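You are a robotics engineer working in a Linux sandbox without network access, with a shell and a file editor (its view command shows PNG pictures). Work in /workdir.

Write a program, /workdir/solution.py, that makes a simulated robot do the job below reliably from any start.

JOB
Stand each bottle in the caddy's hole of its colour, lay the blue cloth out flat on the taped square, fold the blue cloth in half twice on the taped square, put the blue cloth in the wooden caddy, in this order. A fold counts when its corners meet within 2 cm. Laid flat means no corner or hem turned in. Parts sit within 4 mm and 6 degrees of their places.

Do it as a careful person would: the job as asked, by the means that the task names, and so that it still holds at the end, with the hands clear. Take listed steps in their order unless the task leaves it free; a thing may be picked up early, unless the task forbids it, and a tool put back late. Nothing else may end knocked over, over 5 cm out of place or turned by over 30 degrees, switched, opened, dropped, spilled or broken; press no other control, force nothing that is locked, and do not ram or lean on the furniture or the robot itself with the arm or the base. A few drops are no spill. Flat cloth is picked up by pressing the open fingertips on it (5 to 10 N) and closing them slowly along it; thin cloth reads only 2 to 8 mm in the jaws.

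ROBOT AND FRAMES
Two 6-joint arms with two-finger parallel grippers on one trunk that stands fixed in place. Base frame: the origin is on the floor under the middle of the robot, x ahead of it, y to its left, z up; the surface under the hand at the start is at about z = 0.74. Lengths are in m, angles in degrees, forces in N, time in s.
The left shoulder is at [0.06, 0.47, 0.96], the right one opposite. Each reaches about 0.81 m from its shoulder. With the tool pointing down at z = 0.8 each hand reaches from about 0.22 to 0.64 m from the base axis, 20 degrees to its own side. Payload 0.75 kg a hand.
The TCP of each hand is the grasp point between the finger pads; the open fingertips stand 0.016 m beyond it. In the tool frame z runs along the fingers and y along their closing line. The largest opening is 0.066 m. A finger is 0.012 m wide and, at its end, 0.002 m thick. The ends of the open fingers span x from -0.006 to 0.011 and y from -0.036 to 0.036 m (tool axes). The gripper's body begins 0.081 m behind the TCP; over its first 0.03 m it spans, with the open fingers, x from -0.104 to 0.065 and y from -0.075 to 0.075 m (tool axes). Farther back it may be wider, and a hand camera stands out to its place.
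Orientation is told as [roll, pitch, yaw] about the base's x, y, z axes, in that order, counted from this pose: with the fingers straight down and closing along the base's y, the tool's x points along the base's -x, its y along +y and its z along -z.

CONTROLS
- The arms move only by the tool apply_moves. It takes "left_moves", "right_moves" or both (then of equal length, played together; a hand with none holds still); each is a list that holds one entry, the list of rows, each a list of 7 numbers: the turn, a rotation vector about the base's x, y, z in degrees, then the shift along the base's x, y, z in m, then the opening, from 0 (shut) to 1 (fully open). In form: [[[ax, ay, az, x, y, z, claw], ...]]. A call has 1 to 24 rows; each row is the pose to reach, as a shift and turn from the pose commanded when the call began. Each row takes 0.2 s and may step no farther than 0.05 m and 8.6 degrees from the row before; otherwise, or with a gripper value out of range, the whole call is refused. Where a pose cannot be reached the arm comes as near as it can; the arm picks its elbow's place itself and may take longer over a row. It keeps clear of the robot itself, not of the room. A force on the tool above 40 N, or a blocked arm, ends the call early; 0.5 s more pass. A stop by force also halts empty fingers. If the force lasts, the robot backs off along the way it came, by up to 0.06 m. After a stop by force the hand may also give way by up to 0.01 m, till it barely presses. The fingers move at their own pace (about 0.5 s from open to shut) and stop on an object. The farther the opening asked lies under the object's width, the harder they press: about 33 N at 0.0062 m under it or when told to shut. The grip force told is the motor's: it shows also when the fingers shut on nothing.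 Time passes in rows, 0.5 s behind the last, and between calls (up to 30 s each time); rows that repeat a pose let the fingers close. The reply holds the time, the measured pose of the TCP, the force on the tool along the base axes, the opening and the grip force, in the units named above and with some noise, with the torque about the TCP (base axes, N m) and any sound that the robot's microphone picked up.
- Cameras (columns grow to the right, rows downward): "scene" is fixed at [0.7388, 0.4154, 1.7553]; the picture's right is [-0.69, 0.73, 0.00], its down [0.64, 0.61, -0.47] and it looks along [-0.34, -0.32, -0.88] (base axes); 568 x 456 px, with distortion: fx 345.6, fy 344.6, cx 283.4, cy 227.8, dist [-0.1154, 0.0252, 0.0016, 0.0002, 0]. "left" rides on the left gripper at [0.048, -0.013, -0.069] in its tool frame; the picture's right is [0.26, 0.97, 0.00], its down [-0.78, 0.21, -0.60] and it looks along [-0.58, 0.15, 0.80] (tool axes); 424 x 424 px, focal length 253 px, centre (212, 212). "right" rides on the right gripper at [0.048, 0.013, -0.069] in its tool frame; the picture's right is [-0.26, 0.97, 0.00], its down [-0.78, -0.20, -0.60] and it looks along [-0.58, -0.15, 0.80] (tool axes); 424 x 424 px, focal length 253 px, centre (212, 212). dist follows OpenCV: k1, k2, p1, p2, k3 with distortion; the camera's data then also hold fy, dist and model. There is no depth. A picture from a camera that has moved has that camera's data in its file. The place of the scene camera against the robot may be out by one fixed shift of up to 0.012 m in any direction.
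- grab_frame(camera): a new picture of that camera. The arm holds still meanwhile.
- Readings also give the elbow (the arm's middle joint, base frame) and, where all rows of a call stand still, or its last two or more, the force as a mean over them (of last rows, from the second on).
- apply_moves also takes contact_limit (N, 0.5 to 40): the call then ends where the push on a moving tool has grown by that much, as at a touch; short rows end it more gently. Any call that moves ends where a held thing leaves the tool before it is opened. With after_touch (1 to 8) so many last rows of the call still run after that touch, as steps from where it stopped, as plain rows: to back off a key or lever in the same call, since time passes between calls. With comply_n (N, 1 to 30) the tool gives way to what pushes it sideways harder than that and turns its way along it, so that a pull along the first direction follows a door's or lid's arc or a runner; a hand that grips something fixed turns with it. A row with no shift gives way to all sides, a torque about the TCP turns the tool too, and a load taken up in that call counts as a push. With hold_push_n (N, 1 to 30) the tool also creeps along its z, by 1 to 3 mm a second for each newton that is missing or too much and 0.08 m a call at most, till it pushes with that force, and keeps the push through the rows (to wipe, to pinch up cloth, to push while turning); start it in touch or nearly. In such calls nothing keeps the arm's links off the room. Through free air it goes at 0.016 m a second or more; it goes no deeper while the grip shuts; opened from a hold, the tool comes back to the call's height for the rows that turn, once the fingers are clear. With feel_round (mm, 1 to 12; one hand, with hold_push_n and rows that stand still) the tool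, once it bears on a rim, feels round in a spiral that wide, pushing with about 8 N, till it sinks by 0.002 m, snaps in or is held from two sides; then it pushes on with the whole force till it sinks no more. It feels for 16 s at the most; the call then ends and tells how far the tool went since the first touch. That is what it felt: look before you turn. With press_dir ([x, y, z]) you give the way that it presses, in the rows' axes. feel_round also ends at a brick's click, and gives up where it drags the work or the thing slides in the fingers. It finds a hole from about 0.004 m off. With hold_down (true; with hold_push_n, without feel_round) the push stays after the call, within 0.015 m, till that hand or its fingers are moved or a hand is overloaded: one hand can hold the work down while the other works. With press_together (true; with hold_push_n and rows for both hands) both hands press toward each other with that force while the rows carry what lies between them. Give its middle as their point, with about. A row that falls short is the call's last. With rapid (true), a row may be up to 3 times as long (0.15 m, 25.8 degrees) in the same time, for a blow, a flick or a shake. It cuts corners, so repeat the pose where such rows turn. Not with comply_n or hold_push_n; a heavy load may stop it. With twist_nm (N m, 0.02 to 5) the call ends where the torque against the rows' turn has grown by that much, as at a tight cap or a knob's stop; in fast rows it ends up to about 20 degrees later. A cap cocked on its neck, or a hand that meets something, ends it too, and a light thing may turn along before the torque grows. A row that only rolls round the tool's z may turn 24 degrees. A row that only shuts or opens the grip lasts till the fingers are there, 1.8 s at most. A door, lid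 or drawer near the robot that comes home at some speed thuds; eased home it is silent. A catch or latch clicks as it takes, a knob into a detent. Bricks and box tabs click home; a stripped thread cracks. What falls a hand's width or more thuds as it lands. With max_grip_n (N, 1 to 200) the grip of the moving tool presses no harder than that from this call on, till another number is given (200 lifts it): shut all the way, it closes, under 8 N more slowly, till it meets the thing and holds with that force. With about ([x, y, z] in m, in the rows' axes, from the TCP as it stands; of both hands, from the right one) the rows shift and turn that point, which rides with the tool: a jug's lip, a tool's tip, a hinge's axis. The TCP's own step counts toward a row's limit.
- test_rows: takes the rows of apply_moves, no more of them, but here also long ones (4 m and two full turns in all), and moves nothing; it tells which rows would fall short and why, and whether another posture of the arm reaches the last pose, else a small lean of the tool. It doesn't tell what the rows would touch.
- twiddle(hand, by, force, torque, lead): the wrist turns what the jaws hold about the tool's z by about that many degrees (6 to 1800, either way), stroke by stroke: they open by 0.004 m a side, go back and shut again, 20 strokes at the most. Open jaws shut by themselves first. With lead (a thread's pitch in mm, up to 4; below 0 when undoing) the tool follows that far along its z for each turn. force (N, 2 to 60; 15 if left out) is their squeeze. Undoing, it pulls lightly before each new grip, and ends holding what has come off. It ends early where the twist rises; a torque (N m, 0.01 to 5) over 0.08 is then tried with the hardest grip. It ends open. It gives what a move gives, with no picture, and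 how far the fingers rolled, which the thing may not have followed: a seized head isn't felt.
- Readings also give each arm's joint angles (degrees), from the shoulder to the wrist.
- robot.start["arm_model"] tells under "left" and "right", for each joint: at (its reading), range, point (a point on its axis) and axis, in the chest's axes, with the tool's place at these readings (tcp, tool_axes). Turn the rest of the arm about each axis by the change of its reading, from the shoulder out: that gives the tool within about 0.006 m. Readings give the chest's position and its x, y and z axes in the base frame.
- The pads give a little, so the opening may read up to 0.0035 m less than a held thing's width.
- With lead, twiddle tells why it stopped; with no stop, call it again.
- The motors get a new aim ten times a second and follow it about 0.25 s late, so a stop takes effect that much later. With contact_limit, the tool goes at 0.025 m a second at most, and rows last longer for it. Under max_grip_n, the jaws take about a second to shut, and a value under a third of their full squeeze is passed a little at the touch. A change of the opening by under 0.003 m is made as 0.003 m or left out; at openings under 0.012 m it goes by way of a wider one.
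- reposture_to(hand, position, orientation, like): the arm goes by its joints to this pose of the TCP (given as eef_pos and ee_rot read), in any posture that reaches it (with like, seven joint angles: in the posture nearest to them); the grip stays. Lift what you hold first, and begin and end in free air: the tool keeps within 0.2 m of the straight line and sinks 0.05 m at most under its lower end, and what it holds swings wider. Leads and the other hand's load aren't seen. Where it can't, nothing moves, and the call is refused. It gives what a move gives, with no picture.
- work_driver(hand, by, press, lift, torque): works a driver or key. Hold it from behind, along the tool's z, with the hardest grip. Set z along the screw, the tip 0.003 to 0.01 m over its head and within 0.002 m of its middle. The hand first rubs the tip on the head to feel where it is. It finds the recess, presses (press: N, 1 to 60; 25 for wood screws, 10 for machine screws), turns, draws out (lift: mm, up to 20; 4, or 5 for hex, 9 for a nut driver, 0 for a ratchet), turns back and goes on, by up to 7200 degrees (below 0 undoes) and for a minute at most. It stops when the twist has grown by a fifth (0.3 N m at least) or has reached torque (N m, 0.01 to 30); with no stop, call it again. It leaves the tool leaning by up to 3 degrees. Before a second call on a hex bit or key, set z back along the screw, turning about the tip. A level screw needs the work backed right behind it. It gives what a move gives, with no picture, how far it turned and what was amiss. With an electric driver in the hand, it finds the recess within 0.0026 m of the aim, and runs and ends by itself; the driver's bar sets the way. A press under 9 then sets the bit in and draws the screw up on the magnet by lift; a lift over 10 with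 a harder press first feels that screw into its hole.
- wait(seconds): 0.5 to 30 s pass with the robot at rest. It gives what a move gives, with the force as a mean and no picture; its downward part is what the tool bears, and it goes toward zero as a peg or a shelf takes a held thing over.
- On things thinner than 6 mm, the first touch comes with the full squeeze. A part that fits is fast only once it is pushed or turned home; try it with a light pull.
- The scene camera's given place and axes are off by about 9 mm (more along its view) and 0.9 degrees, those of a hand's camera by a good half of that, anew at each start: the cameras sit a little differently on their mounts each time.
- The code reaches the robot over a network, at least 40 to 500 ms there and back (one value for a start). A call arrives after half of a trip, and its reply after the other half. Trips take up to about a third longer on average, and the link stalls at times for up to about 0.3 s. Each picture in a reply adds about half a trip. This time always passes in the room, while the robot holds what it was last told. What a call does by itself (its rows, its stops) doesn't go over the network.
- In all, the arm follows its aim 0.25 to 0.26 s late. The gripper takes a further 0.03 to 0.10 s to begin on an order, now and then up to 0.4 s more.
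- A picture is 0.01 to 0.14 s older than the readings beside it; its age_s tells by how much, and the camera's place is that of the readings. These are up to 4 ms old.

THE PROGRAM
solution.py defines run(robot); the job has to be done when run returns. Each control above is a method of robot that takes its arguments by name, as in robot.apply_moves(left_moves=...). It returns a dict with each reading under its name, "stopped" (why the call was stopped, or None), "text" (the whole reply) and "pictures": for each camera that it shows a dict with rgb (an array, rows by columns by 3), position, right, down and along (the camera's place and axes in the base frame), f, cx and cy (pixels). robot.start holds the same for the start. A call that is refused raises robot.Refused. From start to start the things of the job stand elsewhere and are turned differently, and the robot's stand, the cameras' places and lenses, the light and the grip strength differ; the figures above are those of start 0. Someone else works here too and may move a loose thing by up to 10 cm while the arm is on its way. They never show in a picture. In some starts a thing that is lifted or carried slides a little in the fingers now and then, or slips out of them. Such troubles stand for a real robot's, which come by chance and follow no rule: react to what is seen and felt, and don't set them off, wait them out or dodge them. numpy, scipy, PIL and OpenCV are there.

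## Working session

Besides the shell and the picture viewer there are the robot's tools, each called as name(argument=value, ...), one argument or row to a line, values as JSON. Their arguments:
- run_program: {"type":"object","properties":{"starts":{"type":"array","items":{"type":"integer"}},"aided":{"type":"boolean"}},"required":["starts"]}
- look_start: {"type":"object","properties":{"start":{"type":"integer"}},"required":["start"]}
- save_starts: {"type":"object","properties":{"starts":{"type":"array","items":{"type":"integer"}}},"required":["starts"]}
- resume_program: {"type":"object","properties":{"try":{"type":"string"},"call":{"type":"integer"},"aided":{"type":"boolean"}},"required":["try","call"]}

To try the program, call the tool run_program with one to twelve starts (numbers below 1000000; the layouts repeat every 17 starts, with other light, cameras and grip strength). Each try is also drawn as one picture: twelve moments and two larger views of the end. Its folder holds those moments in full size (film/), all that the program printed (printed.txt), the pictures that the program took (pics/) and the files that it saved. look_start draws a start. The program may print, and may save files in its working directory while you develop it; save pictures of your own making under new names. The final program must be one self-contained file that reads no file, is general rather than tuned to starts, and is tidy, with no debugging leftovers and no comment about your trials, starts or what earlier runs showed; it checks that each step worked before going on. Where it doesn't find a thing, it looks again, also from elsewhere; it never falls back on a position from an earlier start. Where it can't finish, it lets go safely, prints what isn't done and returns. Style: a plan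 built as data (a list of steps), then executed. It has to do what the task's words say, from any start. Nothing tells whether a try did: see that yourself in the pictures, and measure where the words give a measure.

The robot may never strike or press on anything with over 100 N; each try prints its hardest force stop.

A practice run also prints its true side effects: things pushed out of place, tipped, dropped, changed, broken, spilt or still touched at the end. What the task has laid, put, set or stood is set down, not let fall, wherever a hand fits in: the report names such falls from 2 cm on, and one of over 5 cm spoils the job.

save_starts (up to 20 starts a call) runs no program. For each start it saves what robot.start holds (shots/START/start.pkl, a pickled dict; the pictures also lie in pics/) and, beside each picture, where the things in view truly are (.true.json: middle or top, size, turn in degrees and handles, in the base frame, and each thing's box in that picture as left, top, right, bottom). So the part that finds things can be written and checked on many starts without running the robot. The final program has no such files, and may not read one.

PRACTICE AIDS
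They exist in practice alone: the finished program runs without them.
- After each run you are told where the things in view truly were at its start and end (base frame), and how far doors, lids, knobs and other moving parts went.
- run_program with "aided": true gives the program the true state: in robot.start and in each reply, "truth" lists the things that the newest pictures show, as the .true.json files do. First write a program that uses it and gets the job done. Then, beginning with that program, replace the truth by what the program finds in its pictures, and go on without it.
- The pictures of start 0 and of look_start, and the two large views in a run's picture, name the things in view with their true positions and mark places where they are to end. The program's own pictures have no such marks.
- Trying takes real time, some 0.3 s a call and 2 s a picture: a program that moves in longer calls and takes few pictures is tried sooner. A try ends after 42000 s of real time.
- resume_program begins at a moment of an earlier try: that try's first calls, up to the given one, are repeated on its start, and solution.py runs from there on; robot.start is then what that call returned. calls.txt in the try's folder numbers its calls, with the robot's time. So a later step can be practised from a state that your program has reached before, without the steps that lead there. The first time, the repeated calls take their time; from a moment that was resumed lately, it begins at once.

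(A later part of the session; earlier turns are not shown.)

```bash
cd /workdir/dev; cat m4_bottles.py m6_plan.py devlog.py e10.py build.py o.sh q.sh
```

```text
# ---------------------------------------------------------------- handling the bottles

GRIP_HEIGHT, OVER_BOTTLES, CARRY = 0.046, 0.14, RIM + 0.014
BOTTLE_GRIP, WIDE_OF_BOTTLE = 12.0, 0.054
BOTTLE_BALLS = np.array([(0.018, 0.018), (0.038, 0.018), (0.058, 0.018), (0.08, 0.012), (0.103, 0.007)])
# Where the right hand goes to look over its side of the table: place, height and heading.
LOOKOUTS = (((-0.14, -0.32), 0.31, 25), ((-0.12, -0.52), 0.28, 60), ((-0.1, -0.2), 0.28, -30),
            ((0.0, -0.42), 0.3, 0), ((-0.1, -0.62), 0.3, 0), ((-0.05, -0.05), 0.3, 60))


class Bottles:
    """The bottles and the caddy as last seen, and the right hand's work on them."""

    def __init__(self, rig):
        self.rig, self.arm = rig, rig.arms["right"]
        self.caddy, self.loose, self.stood, self.doubted = None, {}, set(), {}
        # The bottle in the hand: its colour, and its foot and axis in the hand's frame.
        self.colour, self.hold = None, None

    def places(self, but=None):
        places = {**self.loose, **{colour: self.caddy.hole(colour) for colour in self.stood}}
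        return np.array([place for colour, place in places.items() if colour != but]).reshape(-1, 2)

    def clearance(self, points, but=None):
        """How far points in space stay from the bottles."""
        return min((float((cdist(points, at(place) + BOTTLE_BALLS[:, :1] * UP) - BOTTLE_BALLS[:, 1]).min())
                    for place in self.places(but)), default=1.0)

    def all_stand(self):
        """Looks from more and more places till the caddy and every bottle are found; gives whether all are in it."""
        views = []
        for place, height, yaw in LOOKOUTS:
            self.rig.move(leg(right=to(at(place, height), tool(yaw), 1.0)), leg(right=to()))
            views.append(self.rig.look("right"))
            if len(views) > 1 and self.understand(views):
                return not self.loose
        if not self.loose:
            raise Trouble("the caddy or a bottle is not to be seen")
        return False

    def understand(self, views):
        caddy = find_caddy(views, (-0.02, -0.36), 0.25)
        if caddy is None:
            say("no caddy")  #dev
            return False
        self.caddy = caddy
        self.stood = {colour for colour in COLOURS if stands_in_hole(views, caddy, colour)}
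        self.loose = find_bottles(views, (-0.04, -0.38), 0.32, set(COLOURS) - self.stood, caddy)
        report_bottles(self)  #dev
        return len(self.stood) + len(self.loose) == len(COLOURS)

    def best_yaw(self, place, floor, colour, liked):
        """The heading with which hand and camera keep best clear of the other bottles."""
        def merit(yaw):
            p, R = at(place, floor + GRIP_HEIGHT), tool(yaw)
            sight = np.linspace(p + R @ (self.arm.mount[0] - TIP), at(place - 0.025 * along(yaw), RIM), 6)
            room = self.clearance(np.vstack([hand_shape(p, R, WIDE_OF_BOTTLE), sight]), colour)
            return min(room, 0.016) - 2e-5 * abs(yaw - liked)

        return max(self.arm.facing(place) + np.arange(-150, 151, 10), key=merit)

    def close_in(self, colour):
        """Goes over a bottle and makes sure that it has not been moved meanwhile."""
        place = self.loose[colour]
        yaw = self.best_yaw(place, 0.0, colour, self.arm.facing(place) + 40)
        self.rig.move(leg(right=to(at(place, OVER_BOTTLES), tool(yaw), 1.0)), leg(right=to()))
        foot, _, score = bottle_near(self.rig.look("right"), place, self.places(colour))
        say("close", colour, round(yaw), np.round((foot[:2] - place) * 1000, 1), round(score, 2), "true", truth_of(colour, foot[:2]))  #dev
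        if score > 0.3 and dist(foot[:2], place) < 0.007:
            self.loose[colour] = (place + foot[:2]) / 2
        elif colour not in self.doubted or dist(self.doubted[colour], place) > 0.005:
            self.doubted[colour] = place
            raise Trouble(f"the {colour} bottle may have been moved")

    def holds(self):
        return self.hold is not None and self.arm.opening > 0.003 and self.arm.grip > BOTTLE_GRIP / 3

    def held_pose(self, pose=None):
        """The foot and the axis of the held bottle."""
        p, R = pose or self.arm.pose()
        return p + R @ self.hold[0], R @ self.hold[1]

    def look_at_hold(self):
        """Sees how the bottle now sits in the fingers; gives the picture."""
        if not self.holds():
            raise Trouble("the bottle is not in the hand")
        view = self.rig.look("right")
        (p, R), (foot, axis) = view.tool, self.held_pose(view.tool)
        level = (p - foot) @ axis
        if self.arm.opening > 1.6 * BOTTLE_RADIUS:
            guesses = [(level, 0.0025, 0.04), (level, 0.007, 0.14), (level + 0.01, 0.004, 0.05), (SHOULDER, 0.004, 0.05)]
        else:
            guesses = [(CAP_TOP + (0.009 if self.arm.opening < BOTTLE_RADIUS else -0.009), 0.006, 0.08)]
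        fits = [fit_bottle([view], foot + (level - guess) * axis, axis, R.T * [[slide], [0.001], [slide]], R.T[:2] * [[tilt], [0.02]])
                for guess, slide, tilt in guesses]
        foot, axis, score = max(fits, key=lambda fit: fit[2] + 0.05 * (fit is fits[0]))
        say("  hold", np.round((foot - self.held_pose(view.tool)[0]) * 1000, 1), np.round(np.degrees(axis[:2]), 1), [round(f[2], 2) for f in fits], "foot", np.round((foot - at([0, 0])) * 1000, 1), "true", truth_of(self.colour, foot[:2]))  #dev
        if score > 0.35 or len(fits) == 1:
            self.hold = (foot - p) @ R, axis @ R
        return view

    def check_hold(self):
        """Makes sure that the fingers still have the bottle well by its body; gives the picture."""
        view = self.look_at_hold()
        if -self.hold[0] @ self.hold[1] > SHOULDER - 0.008:
            raise Trouble("the bottle has slid down in the fingers")
        return view

    def grasp(self, colour):
        """Takes hold of a standing bottle and lifts it off the table."""
        place = self.loose[colour]
        self.rig.move(leg(0.02, right=to(at(place, OVER_BOTTLES - 0.015), claw=WIDE_OF_BOTTLE / JAW)),
                      leg(0.025, right=to(at(place, GRIP_HEIGHT))))
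        self.rig.settle(["right"])
        for rows in (6, 2, 2, 2):
            self.rig.move(leg(right=to(claw=0.0)), leg(rows=rows, right=to()), max_grip_n=BOTTLE_GRIP)
            if self.arm.grip > BOTTLE_GRIP / 2:
                break
        p, R = self.arm.pose()
        self.colour, self.hold = colour, ((at(place) - p) @ R * [1, 0, 1], unit(UP @ R * [1, 0, 1]))
        if self.holds():
            self.rig.move(leg(0.008, right=to(self.arm.aim[0] + 0.024 * UP)))
        self.check_hold()

    def let_go(self):
        self.hold, p = None, self.arm.aim[0]
        self.rig.move(leg(rows=2, right=to(claw=WIDE_OF_BOTTLE / JAW)), leg(rows=2, right=to()),
                      leg(0.03, right=to(at(p, max(OVER_BOTTLES, p[2] - TABLE)))))

    def carrying(self, place, height, yaw):
        """The hand's goal that has the held bottle upright with its foot that high over a place."""
        foot, axis = self.hold
        R = tool(yaw) @ exp_rot(np.cross(axis, -UP))
        return to(at(place, height) - R @ foot, R)

    def way(self, start, end):
        """Places in a close row from start to end, and the least height at which they clear the other bottles."""
        others = self.places(self.colour)

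        def track(via):
            return np.vstack([np.linspace(a, b, 2 + int(dist(a, b) / 0.018))[1:] for a, b in ((start, via), (via, end))])

        def room(via):
            return cdist(track(via), others).min() if len(others) else 1.0

        vias = [via for via in grid((start + end) / 2, 0.2, 0.02) if via[0] > -SQUARE_HALF[0] - 0.015]
        via = min(vias, key=lambda via: dist(start, via) + dist(via, end) + 30 * max(0.0, 0.054 - room(via)))
        if room(via) > 2 * BOTTLE_RADIUS + 0.008:
            return track(via), CARRY
        return track((start + end) / 2), BOTTLE_HEIGHT + 0.02

    def carry(self, end, yaw):
        """Carries the held bottle as low as the way allows, and looks at it again before it comes over the caddy."""
        start, first_yaw = self.held_pose()[0][:2], self.arm.yaw_of(*self.arm.aim)
        places, height = self.way(start, end)
        stations = list(zip([start, *places], np.linspace(first_yaw, yaw, len(places) + 1)))
        edge = int(self.caddy.covers(places, BOTTLE_RADIUS + 0.008).argmax())
        if edge > 2:
            self.rig.move(*(leg(0.02, right=self.carrying(place, height, y)) for place, y in stations[:edge + 1]))
            self.look_at_hold()
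        self.rig.move(*(leg(0.02, right=self.carrying(place, height, y)) for place, y in stations[edge if edge > 2 else 0:]),
                      leg(right=to()), leg(0.01, rows=2, right=self.carrying(end, RIM + 0.007, yaw)))

    def insert(self, hole, yaw):
        """Brings the held bottle right over the hole under it, and lowers it to the hole's floor."""
        rig = self.rig
        for attempt in range(10):
            view = self.check_hold()
            found, score = climb(lambda near: ring_score([view], near, 0.001, 0.4), hole, (0.002, 0.0006, 0.0002))
            if score < 0.22:
                raise Trouble("the hole is not under the bottle")
            hole, miss = found, self.held_pose(view.tool)[0] - at(found, RIM + 0.005)
            say("  ring", round(float(score), 2), "miss", np.round(miss * 1000, 1))  #dev
            if np.hypot(*miss[:2]) < 0.0011 + 0.0002 * attempt and miss[2] > -0.005:
                rig.move(leg(0.004, right=to(self.arm.aim[0] - (0.013 + miss[2]) * UP)), free=False)
                show(rig, "entered", "right")  #dev
                if self.held_pose()[0][2] < TABLE + RIM - 0.004:
                    rig.move(leg(0.007, right=to(self.arm.aim[0] - (RIM - 0.008 - CADDY_FLOOR) * UP)), free=False)
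                    self.look_at_hold()
                    if self.held_pose()[0][2] < TABLE + CADDY_FLOOR + 0.007:
                        return
                rig.move(leg(0.008, right=self.carrying(hole, RIM + 0.005, yaw)))
            rig.come_anew(right=self.carrying(hole, RIM + 0.005, yaw))
        raise Trouble(f"the {self.colour} bottle does not go into its hole")

    def stand_next(self):
        colour = max(self.loose, key=lambda name: self.caddy.hole(name)[1])
        self.close_in(colour)
        self.grasp(colour)
        hole = self.caddy.hole(colour)
        yaw = self.best_yaw(hole, CADDY_FLOOR, colour, 90)
        self.carry(hole, yaw)
        self.insert(hole, yaw)
        self.let_go()

    def set_free(self):
        """Stands a held bottle back where it was taken, and lifts the open hand clear."""
        self.rig.move(leg(rows=2, right=to()), free=False)
        if self.holds():
            self.look_at_hold()
            place = self.loose[self.colour]
            yaw = self.best_yaw(place, 0.0, self.colour, self.arm.yaw_of(*self.arm.aim))
            if dist(self.held_pose()[0][:2], place) > 0.01:
                self.carry(place, yaw)
                self.look_at_hold()
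            self.rig.move(leg(0.008, right=self.carrying(place, -0.001, yaw)), free=False)
        self.let_go()
# ---------------------------------------------------------------- the plan

class Step(NamedTuple):
    """One part of the job. act is repeated till is_done sees its result; set_free tidies up after a mishap."""

    name: str
    is_done: Callable
    act: Callable
    set_free: Callable
    tries: int
    # Whether the step can only begin on what the one before it has left.
    builds_on_last: bool = False


def make_plan(rig):
    bottles = Bottles(rig)
    cloth = Cloth(rig, bottles)
    return [
        Step("find the taped square", rig.has_bearings, rig.get_bearings, rig.rest, 3),
        Step("stand each bottle in its hole", bottles.all_stand, bottles.stand_next, bottles.set_free, 20),
        Step("lay the cloth flat on the square", cloth.is_flat, cloth.flatten, cloth.set_free, TUNE.get("rounds", 40)),
        Step("fold the cloth in half", cloth.is_halved, cloth.fold_once, cloth.set_free, 8, True),
        Step("fold the cloth in half again", cloth.is_quartered, cloth.fold_twice, cloth.set_free, 8, True),
        Step("put the cloth in the caddy", cloth.is_stowed, cloth.stow, cloth.set_free, 6, True),
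        Step("take the hands clear", rig.is_resting, rig.rest, rig.rest, 2),
    ]


def execute(plan, mishaps):
    """Works through the plan, going back where an earlier result is lost; gives the steps left undone."""
    index, tries = 0, [0] * len(plan)
    while index < len(plan):
        step = plan[index]
        try:
            if step.is_done():
                say("DONE", step.name); SPY.save()  #dev
                index += 1
                continue
            if step.builds_on_last and not plan[index - 1].is_done():
                index -= 1
                continue
            if tries[index] < step.tries and not TUNE.get("late", bool)():
                step.act()
        except mishaps as mishap:
            print(f"{step.name}: {mishap}")
            say("MISHAP", step.name, mishap)  #dev
            for _ in range(3):
                with suppress(*mishaps):
                    step.set_free()
                    break
        tries[index] += 1
        if tries[index] > step.tries:
            break
    return plan[index:]


def run(robot):
    rig, mishaps = Rig(robot), (Trouble, robot.Refused)
    undone = execute(make_plan(rig), mishaps)
    if undone:
        with suppress(*mishaps):
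            rig.rest()
    print("Not done: " + "; ".join(step.name for step in undone) if undone else "All steps are done.")
# ---------------------------------------------------------------- development harness (not in the final program)
import os, pickle, re, time, traceback
np.set_printoptions(suppress=True, linewidth=200, precision=4)
START = int((re.findall(r"start(\d+)", os.getcwd()) or [0])[-1])
OUT = open("out.txt", "w") if "runs" in os.getcwd() else None
SPY = None

def say(*a):
    print(f"[{SPY.n} t={SPY.t}]" if SPY else "", *a, file=OUT, flush=True)

class Spy:
    def __init__(self, robot):
        global SPY
        SPY = self
        self.robot, self.start, self.Refused = robot, robot.start, robot.Refused
        self.n, self.t, self.truth, self.log, self.calls, self.tag = 0, 0, robot.start.get("truth"), [], [], ""
        self.last, self.origin, self.known, self.rig = robot.start, np.array([0.432, 0, 0]), {}, None
        self.note(robot.start)
    def note(self, r):
        if "left_eef_pos" in r: self.last, self.t = r, r["t"]
        for x in r.get("truth") or []:
            self.known[x["name"] + (" top" if "top" in x else "")] = x
            if x["name"] == "taped square": self.origin = np.array([*x["top"][:2], 0])
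    def __getattr__(self, name):
        def call(**k):
            r = getattr(self.robot, name)(**k)
            self.n += 1
            self.note(r)
            self.calls.append((name, k, {a: b for a, b in r.items() if a != "pictures"}))
            if r.get("stopped"): say("STOPPED", r["stopped"])
            extra = [l for l in r.get("text", "").split("\n") if name != "grab_frame" and l and not l.startswith(("t:", "left_", "right_", "chest", "left joints", "right joints"))]
            if extra: say("   ", extra)
            return r
        return call
    def cloth(self):
        c = self.known.get("blue cloth")
        return None if c is None else np.array(c["own_corners"]) - self.origin
    def save(self):
        pickle.dump(self.log, open("log.pkl", "wb"))
        pickle.dump(dict(start=self.start, calls=self.calls), open("calls.pkl", "wb"))

_look = Rig.look
def logged_look(self, camera, tag=""):
    view = _look(self, camera)
    if SPY:
        SPY.rig = self
        state = {k: v for k, v in view.__dict__.items() if k in ("p", "R", "focal", "centre", "lens", "tool")}
        SPY.log.append(dict(n=SPY.n, t=SPY.t, cam=camera, tag=tag or SPY.tag, jpg=cv2.imencode(".png", view.rgb)[1], view=state, clear=np.packbits(view.clear > 0.5),
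                            truth=dict(SPY.known), origin=SPY.origin, hands={h: (*a.pose(), a.opening) for h, a in self.arms.items()},
                            cal=(self.calibration.errors, self.calibration.evidence, self.calibration.information.astype(np.float64), self.calibration.rough_stand)))
    return view
Rig.look = logged_look

def show(rig, tag, *hands):
    for h in hands or HANDS:
        a = rig.arms[h]; p, R = a.pose()
        say(tag, h, "p", p, "miss mm", np.round((p - a.aim[0]) * 1000, 1), "deg", round(turn_between(R, a.aim[1]), 1), "F", a.force, "op", a.opening)

def truth_of(colour, place):
    x = SPY.known.get(colour + " squeeze bottle")
    return None if x is None or place is None else (np.round((place - (np.array(x["centre"]) - SPY.origin)[:2]) * 1000, 1).tolist(), round(x["centre"][2] - 0.794, 4), x["tilt"])

def report_bottles(b):
    c = SPY.known.get("wooden caddy")
    say("BOTTLES caddy", np.round(b.caddy.middle, 4), round(b.caddy.yaw, 1), "".join(k[0] for k in b.caddy.colours), "true", c and np.array(c["centre"]) - SPY.origin - [0.0825, 0, 0], "stood", {k: truth_of(k, b.caddy.hole(k)) for k in b.stood}, "loose", {k: truth_of(k, p) for k, p in b.loose.items()})

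def cloth_mm():
    C = SPY.cloth()
    return None if C is None else np.round((C - at([0, 0])) * 1000).astype(int).tolist()

def report_cloth(o):
    SPY.log[-1]["tag"], SPY.log[-2]["tag"] = "surveyr", "surveyl"
    say("SURVEY open", SPY.known.get("blue cloth", {}).get("lies_open"), cloth_mm(), "area", round(o.area / 0.265 ** 2, 2), o.found and [np.round(np.array(x) * k).astype(int).tolist() for x, k in zip((o.sides, o.skew, o.gaps), (1000, 1, 1000))])

def report_hold(pinch):
    C = SPY.cloth()
    say("   hold", pinch.hand, "op", round(pinch.arm.opening * 1000, 1), "grip", pinch.arm.grip, "corners at", None if C is None else np.round(np.linalg.norm(C - pinch.arm.pose()[0], axis=1) * 1000).astype(int).tolist())

def harness(body):
    def run(robot):
        spy = Spy(robot)
        t = time.time()
        try:
            body(spy)
        except Exception:
            say(traceback.format_exc()); print("EXCEPTION")
        finally:
            say("real seconds", round(time.time() - t)); spy.save()
    return run

def resumed(robot, folder, call):
    """A rig and its parts as they were at that call of an earlier try."""
    old = pickle.load(open(f"/workdir/runs/{folder}/calls.pkl", "rb"))
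    log = [e for e in pickle.load(open(f"/workdir/runs/{folder}/log.pkl", "rb")) if e["n"] <= call]
    robot.start = old["start"]
    robot.known, robot.origin = dict(log[-1]["truth"]), log[-1]["origin"]
    rig = Rig(robot)
    cache = f"/workdir/tmp/cal_{folder}.pkl"
    cal = log[-1].get("cal") or (pickle.load(open(cache, "rb")) if os.path.exists(cache) else None)
    c = rig.calibration
    rig.square_found = True
    if cal:
        c.errors, c.evidence, c.information, c.rough_stand = cal
    else:
        c.rough_stand = np.r_[-robot.origin[:2], 0]
        for hand, arm in rig.arms.items():
            rig.calibrate_mount(arm, View(old["start"]["pictures"][hand]))
    reply = robot.wait(seconds=0.5)
    for arm in rig.arms.values():
        arm.read(reply); arm.resume(); arm.claw = min(1.0, arm.opening / JAW)
        if cal: arm.mount_known, arm.calibrations = True, 3
    if not cal:
        rig.get_bearings()
        pickle.dump((c.errors, c.evidence, c.information, c.rough_stand), open(cache, "wb"))
    bottles = Bottles(rig)
    bottles.caddy = Caddy((np.array(robot.known["wooden caddy"]["centre"]) - robot.origin)[:2] - [0.0825, 0], 0.0, ["black", "teal", "violet", "white"])
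    bottles.stood = set(COLOURS)
    return rig, bottles, Cloth(rig, bottles)

def spread_of(C=None):
    C = SPY.cloth() if C is None else C
    D = cdist(C, C) * 1000
    return np.round(D[np.triu_indices(4, 1)]).astype(int).tolist()
@harness
def run(robot):
    V, t0 = int(os.environ.get("V", START)), time.time()
    TUNE.update(tip_bite=[0.03, 0.042][V // 2 % 2], fold="QP"[V % 2], forces=[(14, 20, 20), (20, 14, 20), (17, 24, 20)][V % 3], ridge2=[0.039, 0.039, 0.05][V // 4 % 3],
                sweep=[1.0, 0.6][V // 6 % 2], rounds=30, late=lambda: time.time() - t0 > 5000)
    say(TUNE)
    rig, mishaps = Rig(robot), (Trouble, robot.Refused)
    plan = make_plan(rig)
    undone = execute(plan, mishaps)
    while not undone and not TUNE["late"]() and not os.environ.get("V"):
        say("AGAIN")
        undone = execute(plan[2:], mishaps)
    rig.rest()
import sys,glob,os,shutil
os.chdir('/workdir/dev')
parts=sorted(glob.glob('m[0-9]_*.py'))
if sys.argv[1:] and sys.argv[1]!='final': parts+=['devlog.py']+sys.argv[1:]
src='\n\n'.join(open(p).read().rstrip('\n')+'\n' for p in parts)
if sys.argv[1:]==['final']: src=''.join(l for l in src.splitlines(True) if not l.rstrip().endswith('#dev'))
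compile(src,'solution.py','exec')
open('../solution.py','w').write(src); print(parts,len(src.split('\n')),'lines')
#!/bin/bash
# o.sh folder [grep -v pattern]
grep -v "${2:-settle\|press}" /workdir/runs/$1/out.txt | sed -e 's/ t=[0-9.]*//; s/, /,/g; s/array//g; s/  */ /g; s/the commanded pose is now the measured one//; s/(the readings are from after the stop)//; s/lay the cloth flat on the square//' | grep -v "\['stop" | cut -c1-220
#!/bin/bash
# q.sh START FOLDER CALL 'code' : queue a job
f=/workdir/tmp/queue/s$1_$(date +%s%N).py
printf 'rig, bottles, cloth = resumed(robot, "%s", %s)\n%s\n' "$2" "$3" "$4" > $f
```

```bash
cd /workdir/dev; sed -n 1,270p m5_cloth.py
```

```text
# ---------------------------------------------------------------- handling the cloth

TUNE = dict(bites=(0.023, 0.028), insets=(0.016, 0.035), tip_bite=0.03, fold="Q", theta=22, stow_bite=0.034, sweep=1.0, leans=(30, -22), forces=(14, 18, 22), ridge2=0.039)
HOVER, HANG = 0.09, 0.37
INSET, PRESS, CLOTH_GRIP, LAYER = 0.016, 7.0, 16.0, 0.002
TABLE_EDGE = -0.21
# A ridge is pinched up this wide and this far from the cloth's edge; with two layers in it, it reads thicker than DOUBLE.
RIDGE, RIDGE_INSET, DOUBLE = 0.039, 0.02, 0.003
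# Where the left hand goes to look for the cloth, and the right hand likewise: place and heading.
SEARCH = (((-0.05, 0.3), 0), ((-0.05, 0.12), -30), ((-0.08, 0.5), 40))


def overlooking(hand):
    return to([-0.08, SIDE[hand] * 0.21, TABLE + 0.35], tool(-SIDE[hand] * 90, 10), 1.0)


def tilted(R, way, degrees):
    """The axes R with the wrist swung toward the heading way."""
    return exp_rot(np.radians(degrees) * np.r_[along(way + 90), 0]) @ R


class Pinch:
    """Where and how a hand presses its open fingertips down, inset from a place on the cloth's edge."""

    def __init__(self, arm, edge, outward, inset, opening, yaw, lean, layers):
        self.arm, self.hand, self.edge, self.outward, self.inset = arm, arm.name, edge, outward, inset
        self.opening, self.yaw, self.lean, self.layers = opening, yaw, lean, layers
        self.R, self.vertex, self.berth = tool(yaw, lean), None, 0.0
        # How hard it presses, how far the hand follows the outer finger, and how thick the catch must read.
        self.force, self.sweep, self.least = PRESS, 0.0, 0.0004

    @property
    def place(self):
        return self.edge - self.inset * self.outward

    @cached_property
    def shape(self):
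        return hand_shape(at(self.place), self.R, self.opening)

    @property
    def awkwardness(self):
        return abs(self.lean) / 20 + max(0.0, abs(wrap(self.yaw - self.arm.facing(self.place))) - 100) / 40


class EdgePinch(Pinch):
    """One fingertip on the table beside the cloth's edge, the other bite inside it. sense: which finger is outside."""

    def __init__(self, arm, edge, outward, bite, sense, lean, layers=1, vertex=None, margin=0.02):
        opening = min(JAW, bite + margin)
        super().__init__(arm, edge, outward, bite - opening / 2, opening, heading(outward) - 90 * sense, lean, layers)
        self.R, self.bite, self.sense, self.vertex = tilted(self.R, heading(outward), 1 + layers), bite, sense, vertex


class RidgePinch(Pinch):
    """Both fingertips on the cloth, on either side of a line that is to become a fold."""

    def __init__(self, arm, edge, outward, yaw, lean, layers, width=RIDGE):
        super().__init__(arm, edge, outward, RIDGE_INSET, width, yaw, lean, layers)
        self.berth = 0.02


def easiest(pinches):
    if not pinches:
        raise Trouble("the cloth is out of reach")
    return min(pinches, key=lambda pinch: pinch.awkwardness)


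class Carry:
    """The hands that hold the cloth, moved as one. way: the heading across the held edge or ridge."""

    def __init__(self, arms, way, stretch=0.0):
        self.middle, self.way = np.mean([arm.aim[0][:2] for arm in arms], 0), way
        self.holds = {}
        for arm in arms:
            offset = np.r_[arm.aim[0][:2] - self.middle, 0]
            self.holds[arm.name] = offset + stretch / 2 * unit(offset), arm.aim[1]

    def leg(self, middle, height, way, tilt=0.0, step=0.025):
        turn = exp_rot(np.radians(way - self.way) * UP)
        return leg(step, **{hand: to(at(middle, height) + turn @ offset, tilted(turn @ R, way, tilt))
                            for hand, (offset, R) in self.holds.items()})

    def hoist(self, height, goal, way, tilt=0.0):
        """The legs that lift the cloth till it hangs free, and swing it round to a place."""
        shares = np.linspace(0, 1, 5)
        return [self.leg(self.middle, 0.5 * height, self.way),
                *(self.leg(self.middle + s * (goal - self.middle), height, self.way + s * (way - self.way), s * tilt) for s in shares),
                leg(rows=2, **{hand: to() for hand in self.holds})]


class Cloth:
    """Both hands' work on the cloth."""

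    def __init__(self, rig, bottles):
        self.rig, self.bottles, self.arms = rig, bottles, rig.arms
        self.chance = np.random.default_rng(START)
        self.seen, self.seen_at = None, None
        self.spreads, self.near_misses, self.thin_ridges, self.flat_sides = 0, 0, 0, CLOTH

    # Looking.

    def outline(self):
        """The cloth on and around the square, seen anew if a hand has moved since."""
        if self.seen_at != self.rig.moves:
            self.rig.move(leg(**{hand: overlooking(hand) for hand in HANDS}), leg(rows=2, left=to(), right=to()))
            self.seen, self.seen_at = Outline([self.rig.look(hand) for hand in HANDS]), self.rig.moves
            report_cloth(self.seen)  #dev
        return self.seen

    def find(self):
        """The cloth wherever it lies."""
        heap = Outline([self.rig.look("scene")], (0.05, 0.0), 0.65)
        for place, yaw in SEARCH:
            if heap.area > HEAP_AREA:
                break
            self.rig.move(leg(**{h: to(at(np.array(place) * [1, SIDE[h]], 0.35), tool(SIDE[h] * yaw), 1.0) for h in HANDS}),
                          leg(left=to(), right=to()))
            heap = max((Outline([self.rig.look(h)], (0.05, 0.0), 0.65) for h in HANDS), key=lambda found: found.area)
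        if heap.area < HEAP_AREA:
            raise Trouble("the blue cloth is not to be seen")
        return heap

    def aim_anew(self, pinch):
        """Corrects a pinch by a look from close above."""
        near = Outline([self.rig.look(pinch.hand)], pinch.place, 0.16)
        SPY.log[-1]["tag"] = "hover"  #dev
        if pinch.vertex is not None:
            shifts = [v.place - pinch.vertex.place for v in near.vertices if v.outward @ pinch.vertex.outward > 0.8]
            shift = min(shifts, key=np.linalg.norm, default=np.ones(2))
            if np.linalg.norm(shift) < 0.018:
                pinch.edge = pinch.edge + shift
                say("   vertex shift", pinch.hand, np.round(shift * 1000, 1))  #dev
                return
        steps = np.arange(0.025, -0.025, -0.001)
        inside = [step for step in steps if near.found and near.depth(pinch.edge + step * pinch.outward) > 0]
        say("   edge shift", pinch.hand, np.round(inside[:1], 3))  #dev
        if not inside or inside[0] == steps[0]:
            raise Trouble("the cloth's edge is not where it was")
        pinch.edge = pinch.edge + inside[0] * pinch.outward

    # Pinching.

    def pinches(self, hand, edge, outward, bite, senses=(1, -1), **more):
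        """The pinches at an edge that the arm can make clear of the caddy and its bottles."""
        options = [EdgePinch(self.arms[hand], edge, outward, bite, sense, lean, **more)
                   for sense, lean in product(senses, (0, 8, 16, 24, 32, -8, -16))]
        return [pinch for pinch in options if pinch.place[0] > TABLE_EDGE + 0.02 and self.is_clear(pinch.shape)
                and all(pinch.arm.reaches(at(pinch.place, height), pinch.R) for height in (0, 0.04))]

    def is_clear(self, shape):
        caddy, low = self.bottles.caddy, shape[shape[:, 2] < TABLE + RIM + 0.008, :2]
        return self.bottles.clearance(shape) > 0.012 and not (caddy.covers(low, 0.008) & ~caddy.in_tray(low, -0.008)).any()

    def holds(self, hand):
        return self.arms[hand].claw < 0.01 and self.arms[hand].opening > 0.0004

    def check_holds(self, hands):
        if not all(self.holds(hand) for hand in hands):
            raise Trouble("the cloth is not in the fingers")

    def approach(self, *pinches):
        """Goes over the places to pinch and looks at them again."""
        self.rig.move(leg(**{p.hand: to(at(p.place + p.berth * p.outward, HOVER), p.R, 1.0) for p in pinches}),
                      leg(**{p.hand: to() for p in pinches}))
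        for pinch in pinches:
            self.aim_anew(pinch)

    def persist(self, *legs, **options):
        """Plays the legs; the robot takes cloth that settles in the fingers for a thing that is lost."""
        for _ in range(3):
            try:
                return self.rig.move(*legs, **options)
            except Stopped as stop:
                if "left the tool" not in str(stop):
                    raise
                legs = legs[-1:]

    def take(self, *pinches):
        """Presses the open fingertips down, shuts them slowly and lifts a little."""
        rig, hands = self.rig, [pinch.hand for pinch in pinches]

        def goals(height=0.0, shut=0.0, push=None):
            floors = {p: p.layers * LAYER / 2 + CADDY_FLOOR * self.bottles.caddy.in_tray(p.place) for p in pinches}
            return {p.hand: to(at(p.place - p.sweep * shut * p.opening / 2 * p.outward, floors[p] + height), p.R,
                               (1 - shut) * p.opening / JAW, push[p.hand] if push else 0.0) for p in pinches}

        rig.move(leg(0.03, **goals(0.02)), leg(0.01, **goals(0.007)))
        rig.settle(hands, 0.0015)
        rig.move(leg(**goals()), free=False)
        push = rig.press({p.hand: p.force for p in pinches})
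        start = {p.hand: (p.arm.pose()[0], p.arm.force[2]) for p in pinches}  #dev
        self.persist(leg(rows=5, **goals(0.0, 1 - 0.013 / min(p.opening for p in pinches), push)), free=False, max_grip_n=200)
        push = {p.hand: push[p.hand] * PRESS / p.force for p in pinches}
        self.persist(leg(**goals(0.0, 1.0, push)), leg(rows=2, **goals(0.0, 1.0, push)), free=False, max_grip_n=CLOTH_GRIP)
        for p in pinches:  #dev
            say("   shut", p.hand, "lean", p.lean, "op", round(p.arm.opening * 1000, 1), "grip", p.arm.grip, "off", np.round((start[p.hand][0] - at(p.place)) * 1000, 1), "slid", np.round((p.arm.pose()[0] - start[p.hand][0])[:2] * 1000, 1), "F", start[p.hand][1], p.arm.force[2])  #dev
        if not all(p.arm.opening > p.least for p in pinches):
            [rig.look(h, "missed") for h in hands]  #dev
            rig.move(leg(rows=5, **goals(push=push)), leg(**goals(push=push)), leg(0.015, **goals(0.03)), free=False)
            raise Trouble("the fingers have not caught the cloth")
        self.persist(leg(0.012, rows=2, **{h: to(at(self.arms[h].pose()[0], 0.026), claw=0.0) for h in hands}))
        for pinch in pinches:  #dev
            rig.look(pinch.hand, "up"); report_hold(pinch)  #dev
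        self.check_holds(hands)

    def let_go(self, hands):
        """Opens the fingers a little and draws them off the cloth, the way they point."""
        def drawn(back, rise, more):
            return {h: to(self.arms[h].aim[0] - back * self.arms[h].pose()[1][:, 2] + rise * UP,
                          claw=(self.arms[h].opening + more) / JAW) for h in hands}

        say("   set", cloth_mm(), spread_of(), "tilt", [np.round(np.degrees(np.arcsin(self.arms[h].pose()[1][:2, 2]))).tolist() for h in hands])  #dev
        self.rig.move(leg(rows=2, **drawn(0, 0.002, 0.012)), leg(**{h: to() for h in hands}), leg(0.012, **drawn(0.035, 0.002, 0.012)),
                      leg(0.03, **drawn(0.05, 0.06, 0.028)), free=False)
        [self.rig.look(h, "off") for h in hands]  #dev

    def heap_on_square(self, hand):
        """Carries the cloth that hangs from one hand to the square, and draws it out there."""
        mirror = [1, SIDE[hand]]
        self.rig.move(leg(0.03, **{hand: to(at(self.arms[hand].aim[0], 0.3))}), leg(**{OTHER[hand]: resting(OTHER[hand])}),
                      leg(**{hand: to(at(np.array([-0.1, -0.05]) * mirror, 0.27), tool(-45 * SIDE[hand]))}),
                      leg(0.035, **{hand: to(at(np.array([0.03, 0.05]) * mirror, 0.05))}),
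                      leg(0.03, **{hand: to(at(np.array([0.07, 0.08]) * mirror, 0.02))}))
        self.let_go([hand])

    def set_free(self):
        """Lays down what the hands still hold, and lifts them off."""
        holding = [hand for hand in HANDS if self.holds(hand)]
        places = {hand: self.arms[hand].aim[0] for hand in HANDS}
        empty = {h: to(at(places[h], max(0.14, places[h][2] - TABLE)), claw=1.0) for h in HANDS if h not in holding}
        if empty:
            self.rig.move(leg(rows=2, **{h: to(claw=max(self.arms[h].claw, 0.5)) for h in empty}), leg(0.03, **empty))
        if len(holding) == 1 and (places[holding[0]][2] > TABLE + 0.1 or (np.abs(places[holding[0]][:2]) > SQUARE_HALF).any()):
            self.heap_on_square(holding[0])
        elif holding:
            middle = np.mean([places[h][:2] for h in holding], 0)
            shift = np.clip(middle, -0.08, 0.08) - middle
            self.rig.move(leg(0.03, **{h: to(places[h] + np.r_[shift / 2, 0]) for h in holding}),
                          leg(0.03, **{h: to(at(places[h][:2] + shift, 0.015)) for h in holding}), free=False)
            self.let_go(holding)

    def draw_in(self, carry, length, y, glide, tilt):
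        """Lets the hanging cloth down beyond the table's edge and draws it in; the edge smooths its lower corners."""
        self.rig.look("scene", "hang"); say("   hang", cloth_mm(), spread_of())  #dev
        self.check_holds(HANDS)
        stations = ((-0.03, length - 0.005), (-0.012, length - 0.04), (0.2 * length, 0.45 * length),
                    (0.45 * length, 0.27 * length), (length - 0.008, glide))
        return [carry.leg([TABLE_EDGE + x, y], height, 0, tilt, 0.008 + length / 14) for x, height in stations]

    # Bringing it to the square.

    def middle_pinch(self, heap):
        """A pinch with both fingertips on the cloth, as near its middle as may be."""
        spots = [spot for spot in grid(heap.centre, 0.16, 0.02) if heap.depth(spot) > 0.012]
        for spot in sorted(spots, key=lambda spot: dist(spot, heap.centre)):
            hand = HANDS[int(spot[1] < 0)]
            ways = [along(self.arms[hand].facing(spot) + 90 + turn) for turn in (0, -45, 45)]
            options = [pinch for way in ways for pinch in self.pinches(hand, spot + 0.013 * way, way, 0.046, [1], layers=2)]
            if options:
                return easiest(options)
        raise Trouble("the cloth is out of reach")

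    def fetch(self):
        """Takes the cloth by its middle and lays it on the square."""
        pinch = self.middle_pinch(self.find())
        for height in (0.22, 0.14):
            hand = pinch.hand
            self.rig.move(leg(**{hand: to(at(pinch.place, height), pinch.R, 1.0), OTHER[hand]: resting(OTHER[hand])}), leg(**{hand: to()}))
            heap = Outline([self.rig.look(hand)], pinch.place, 0.22)
            if not heap.found:
```

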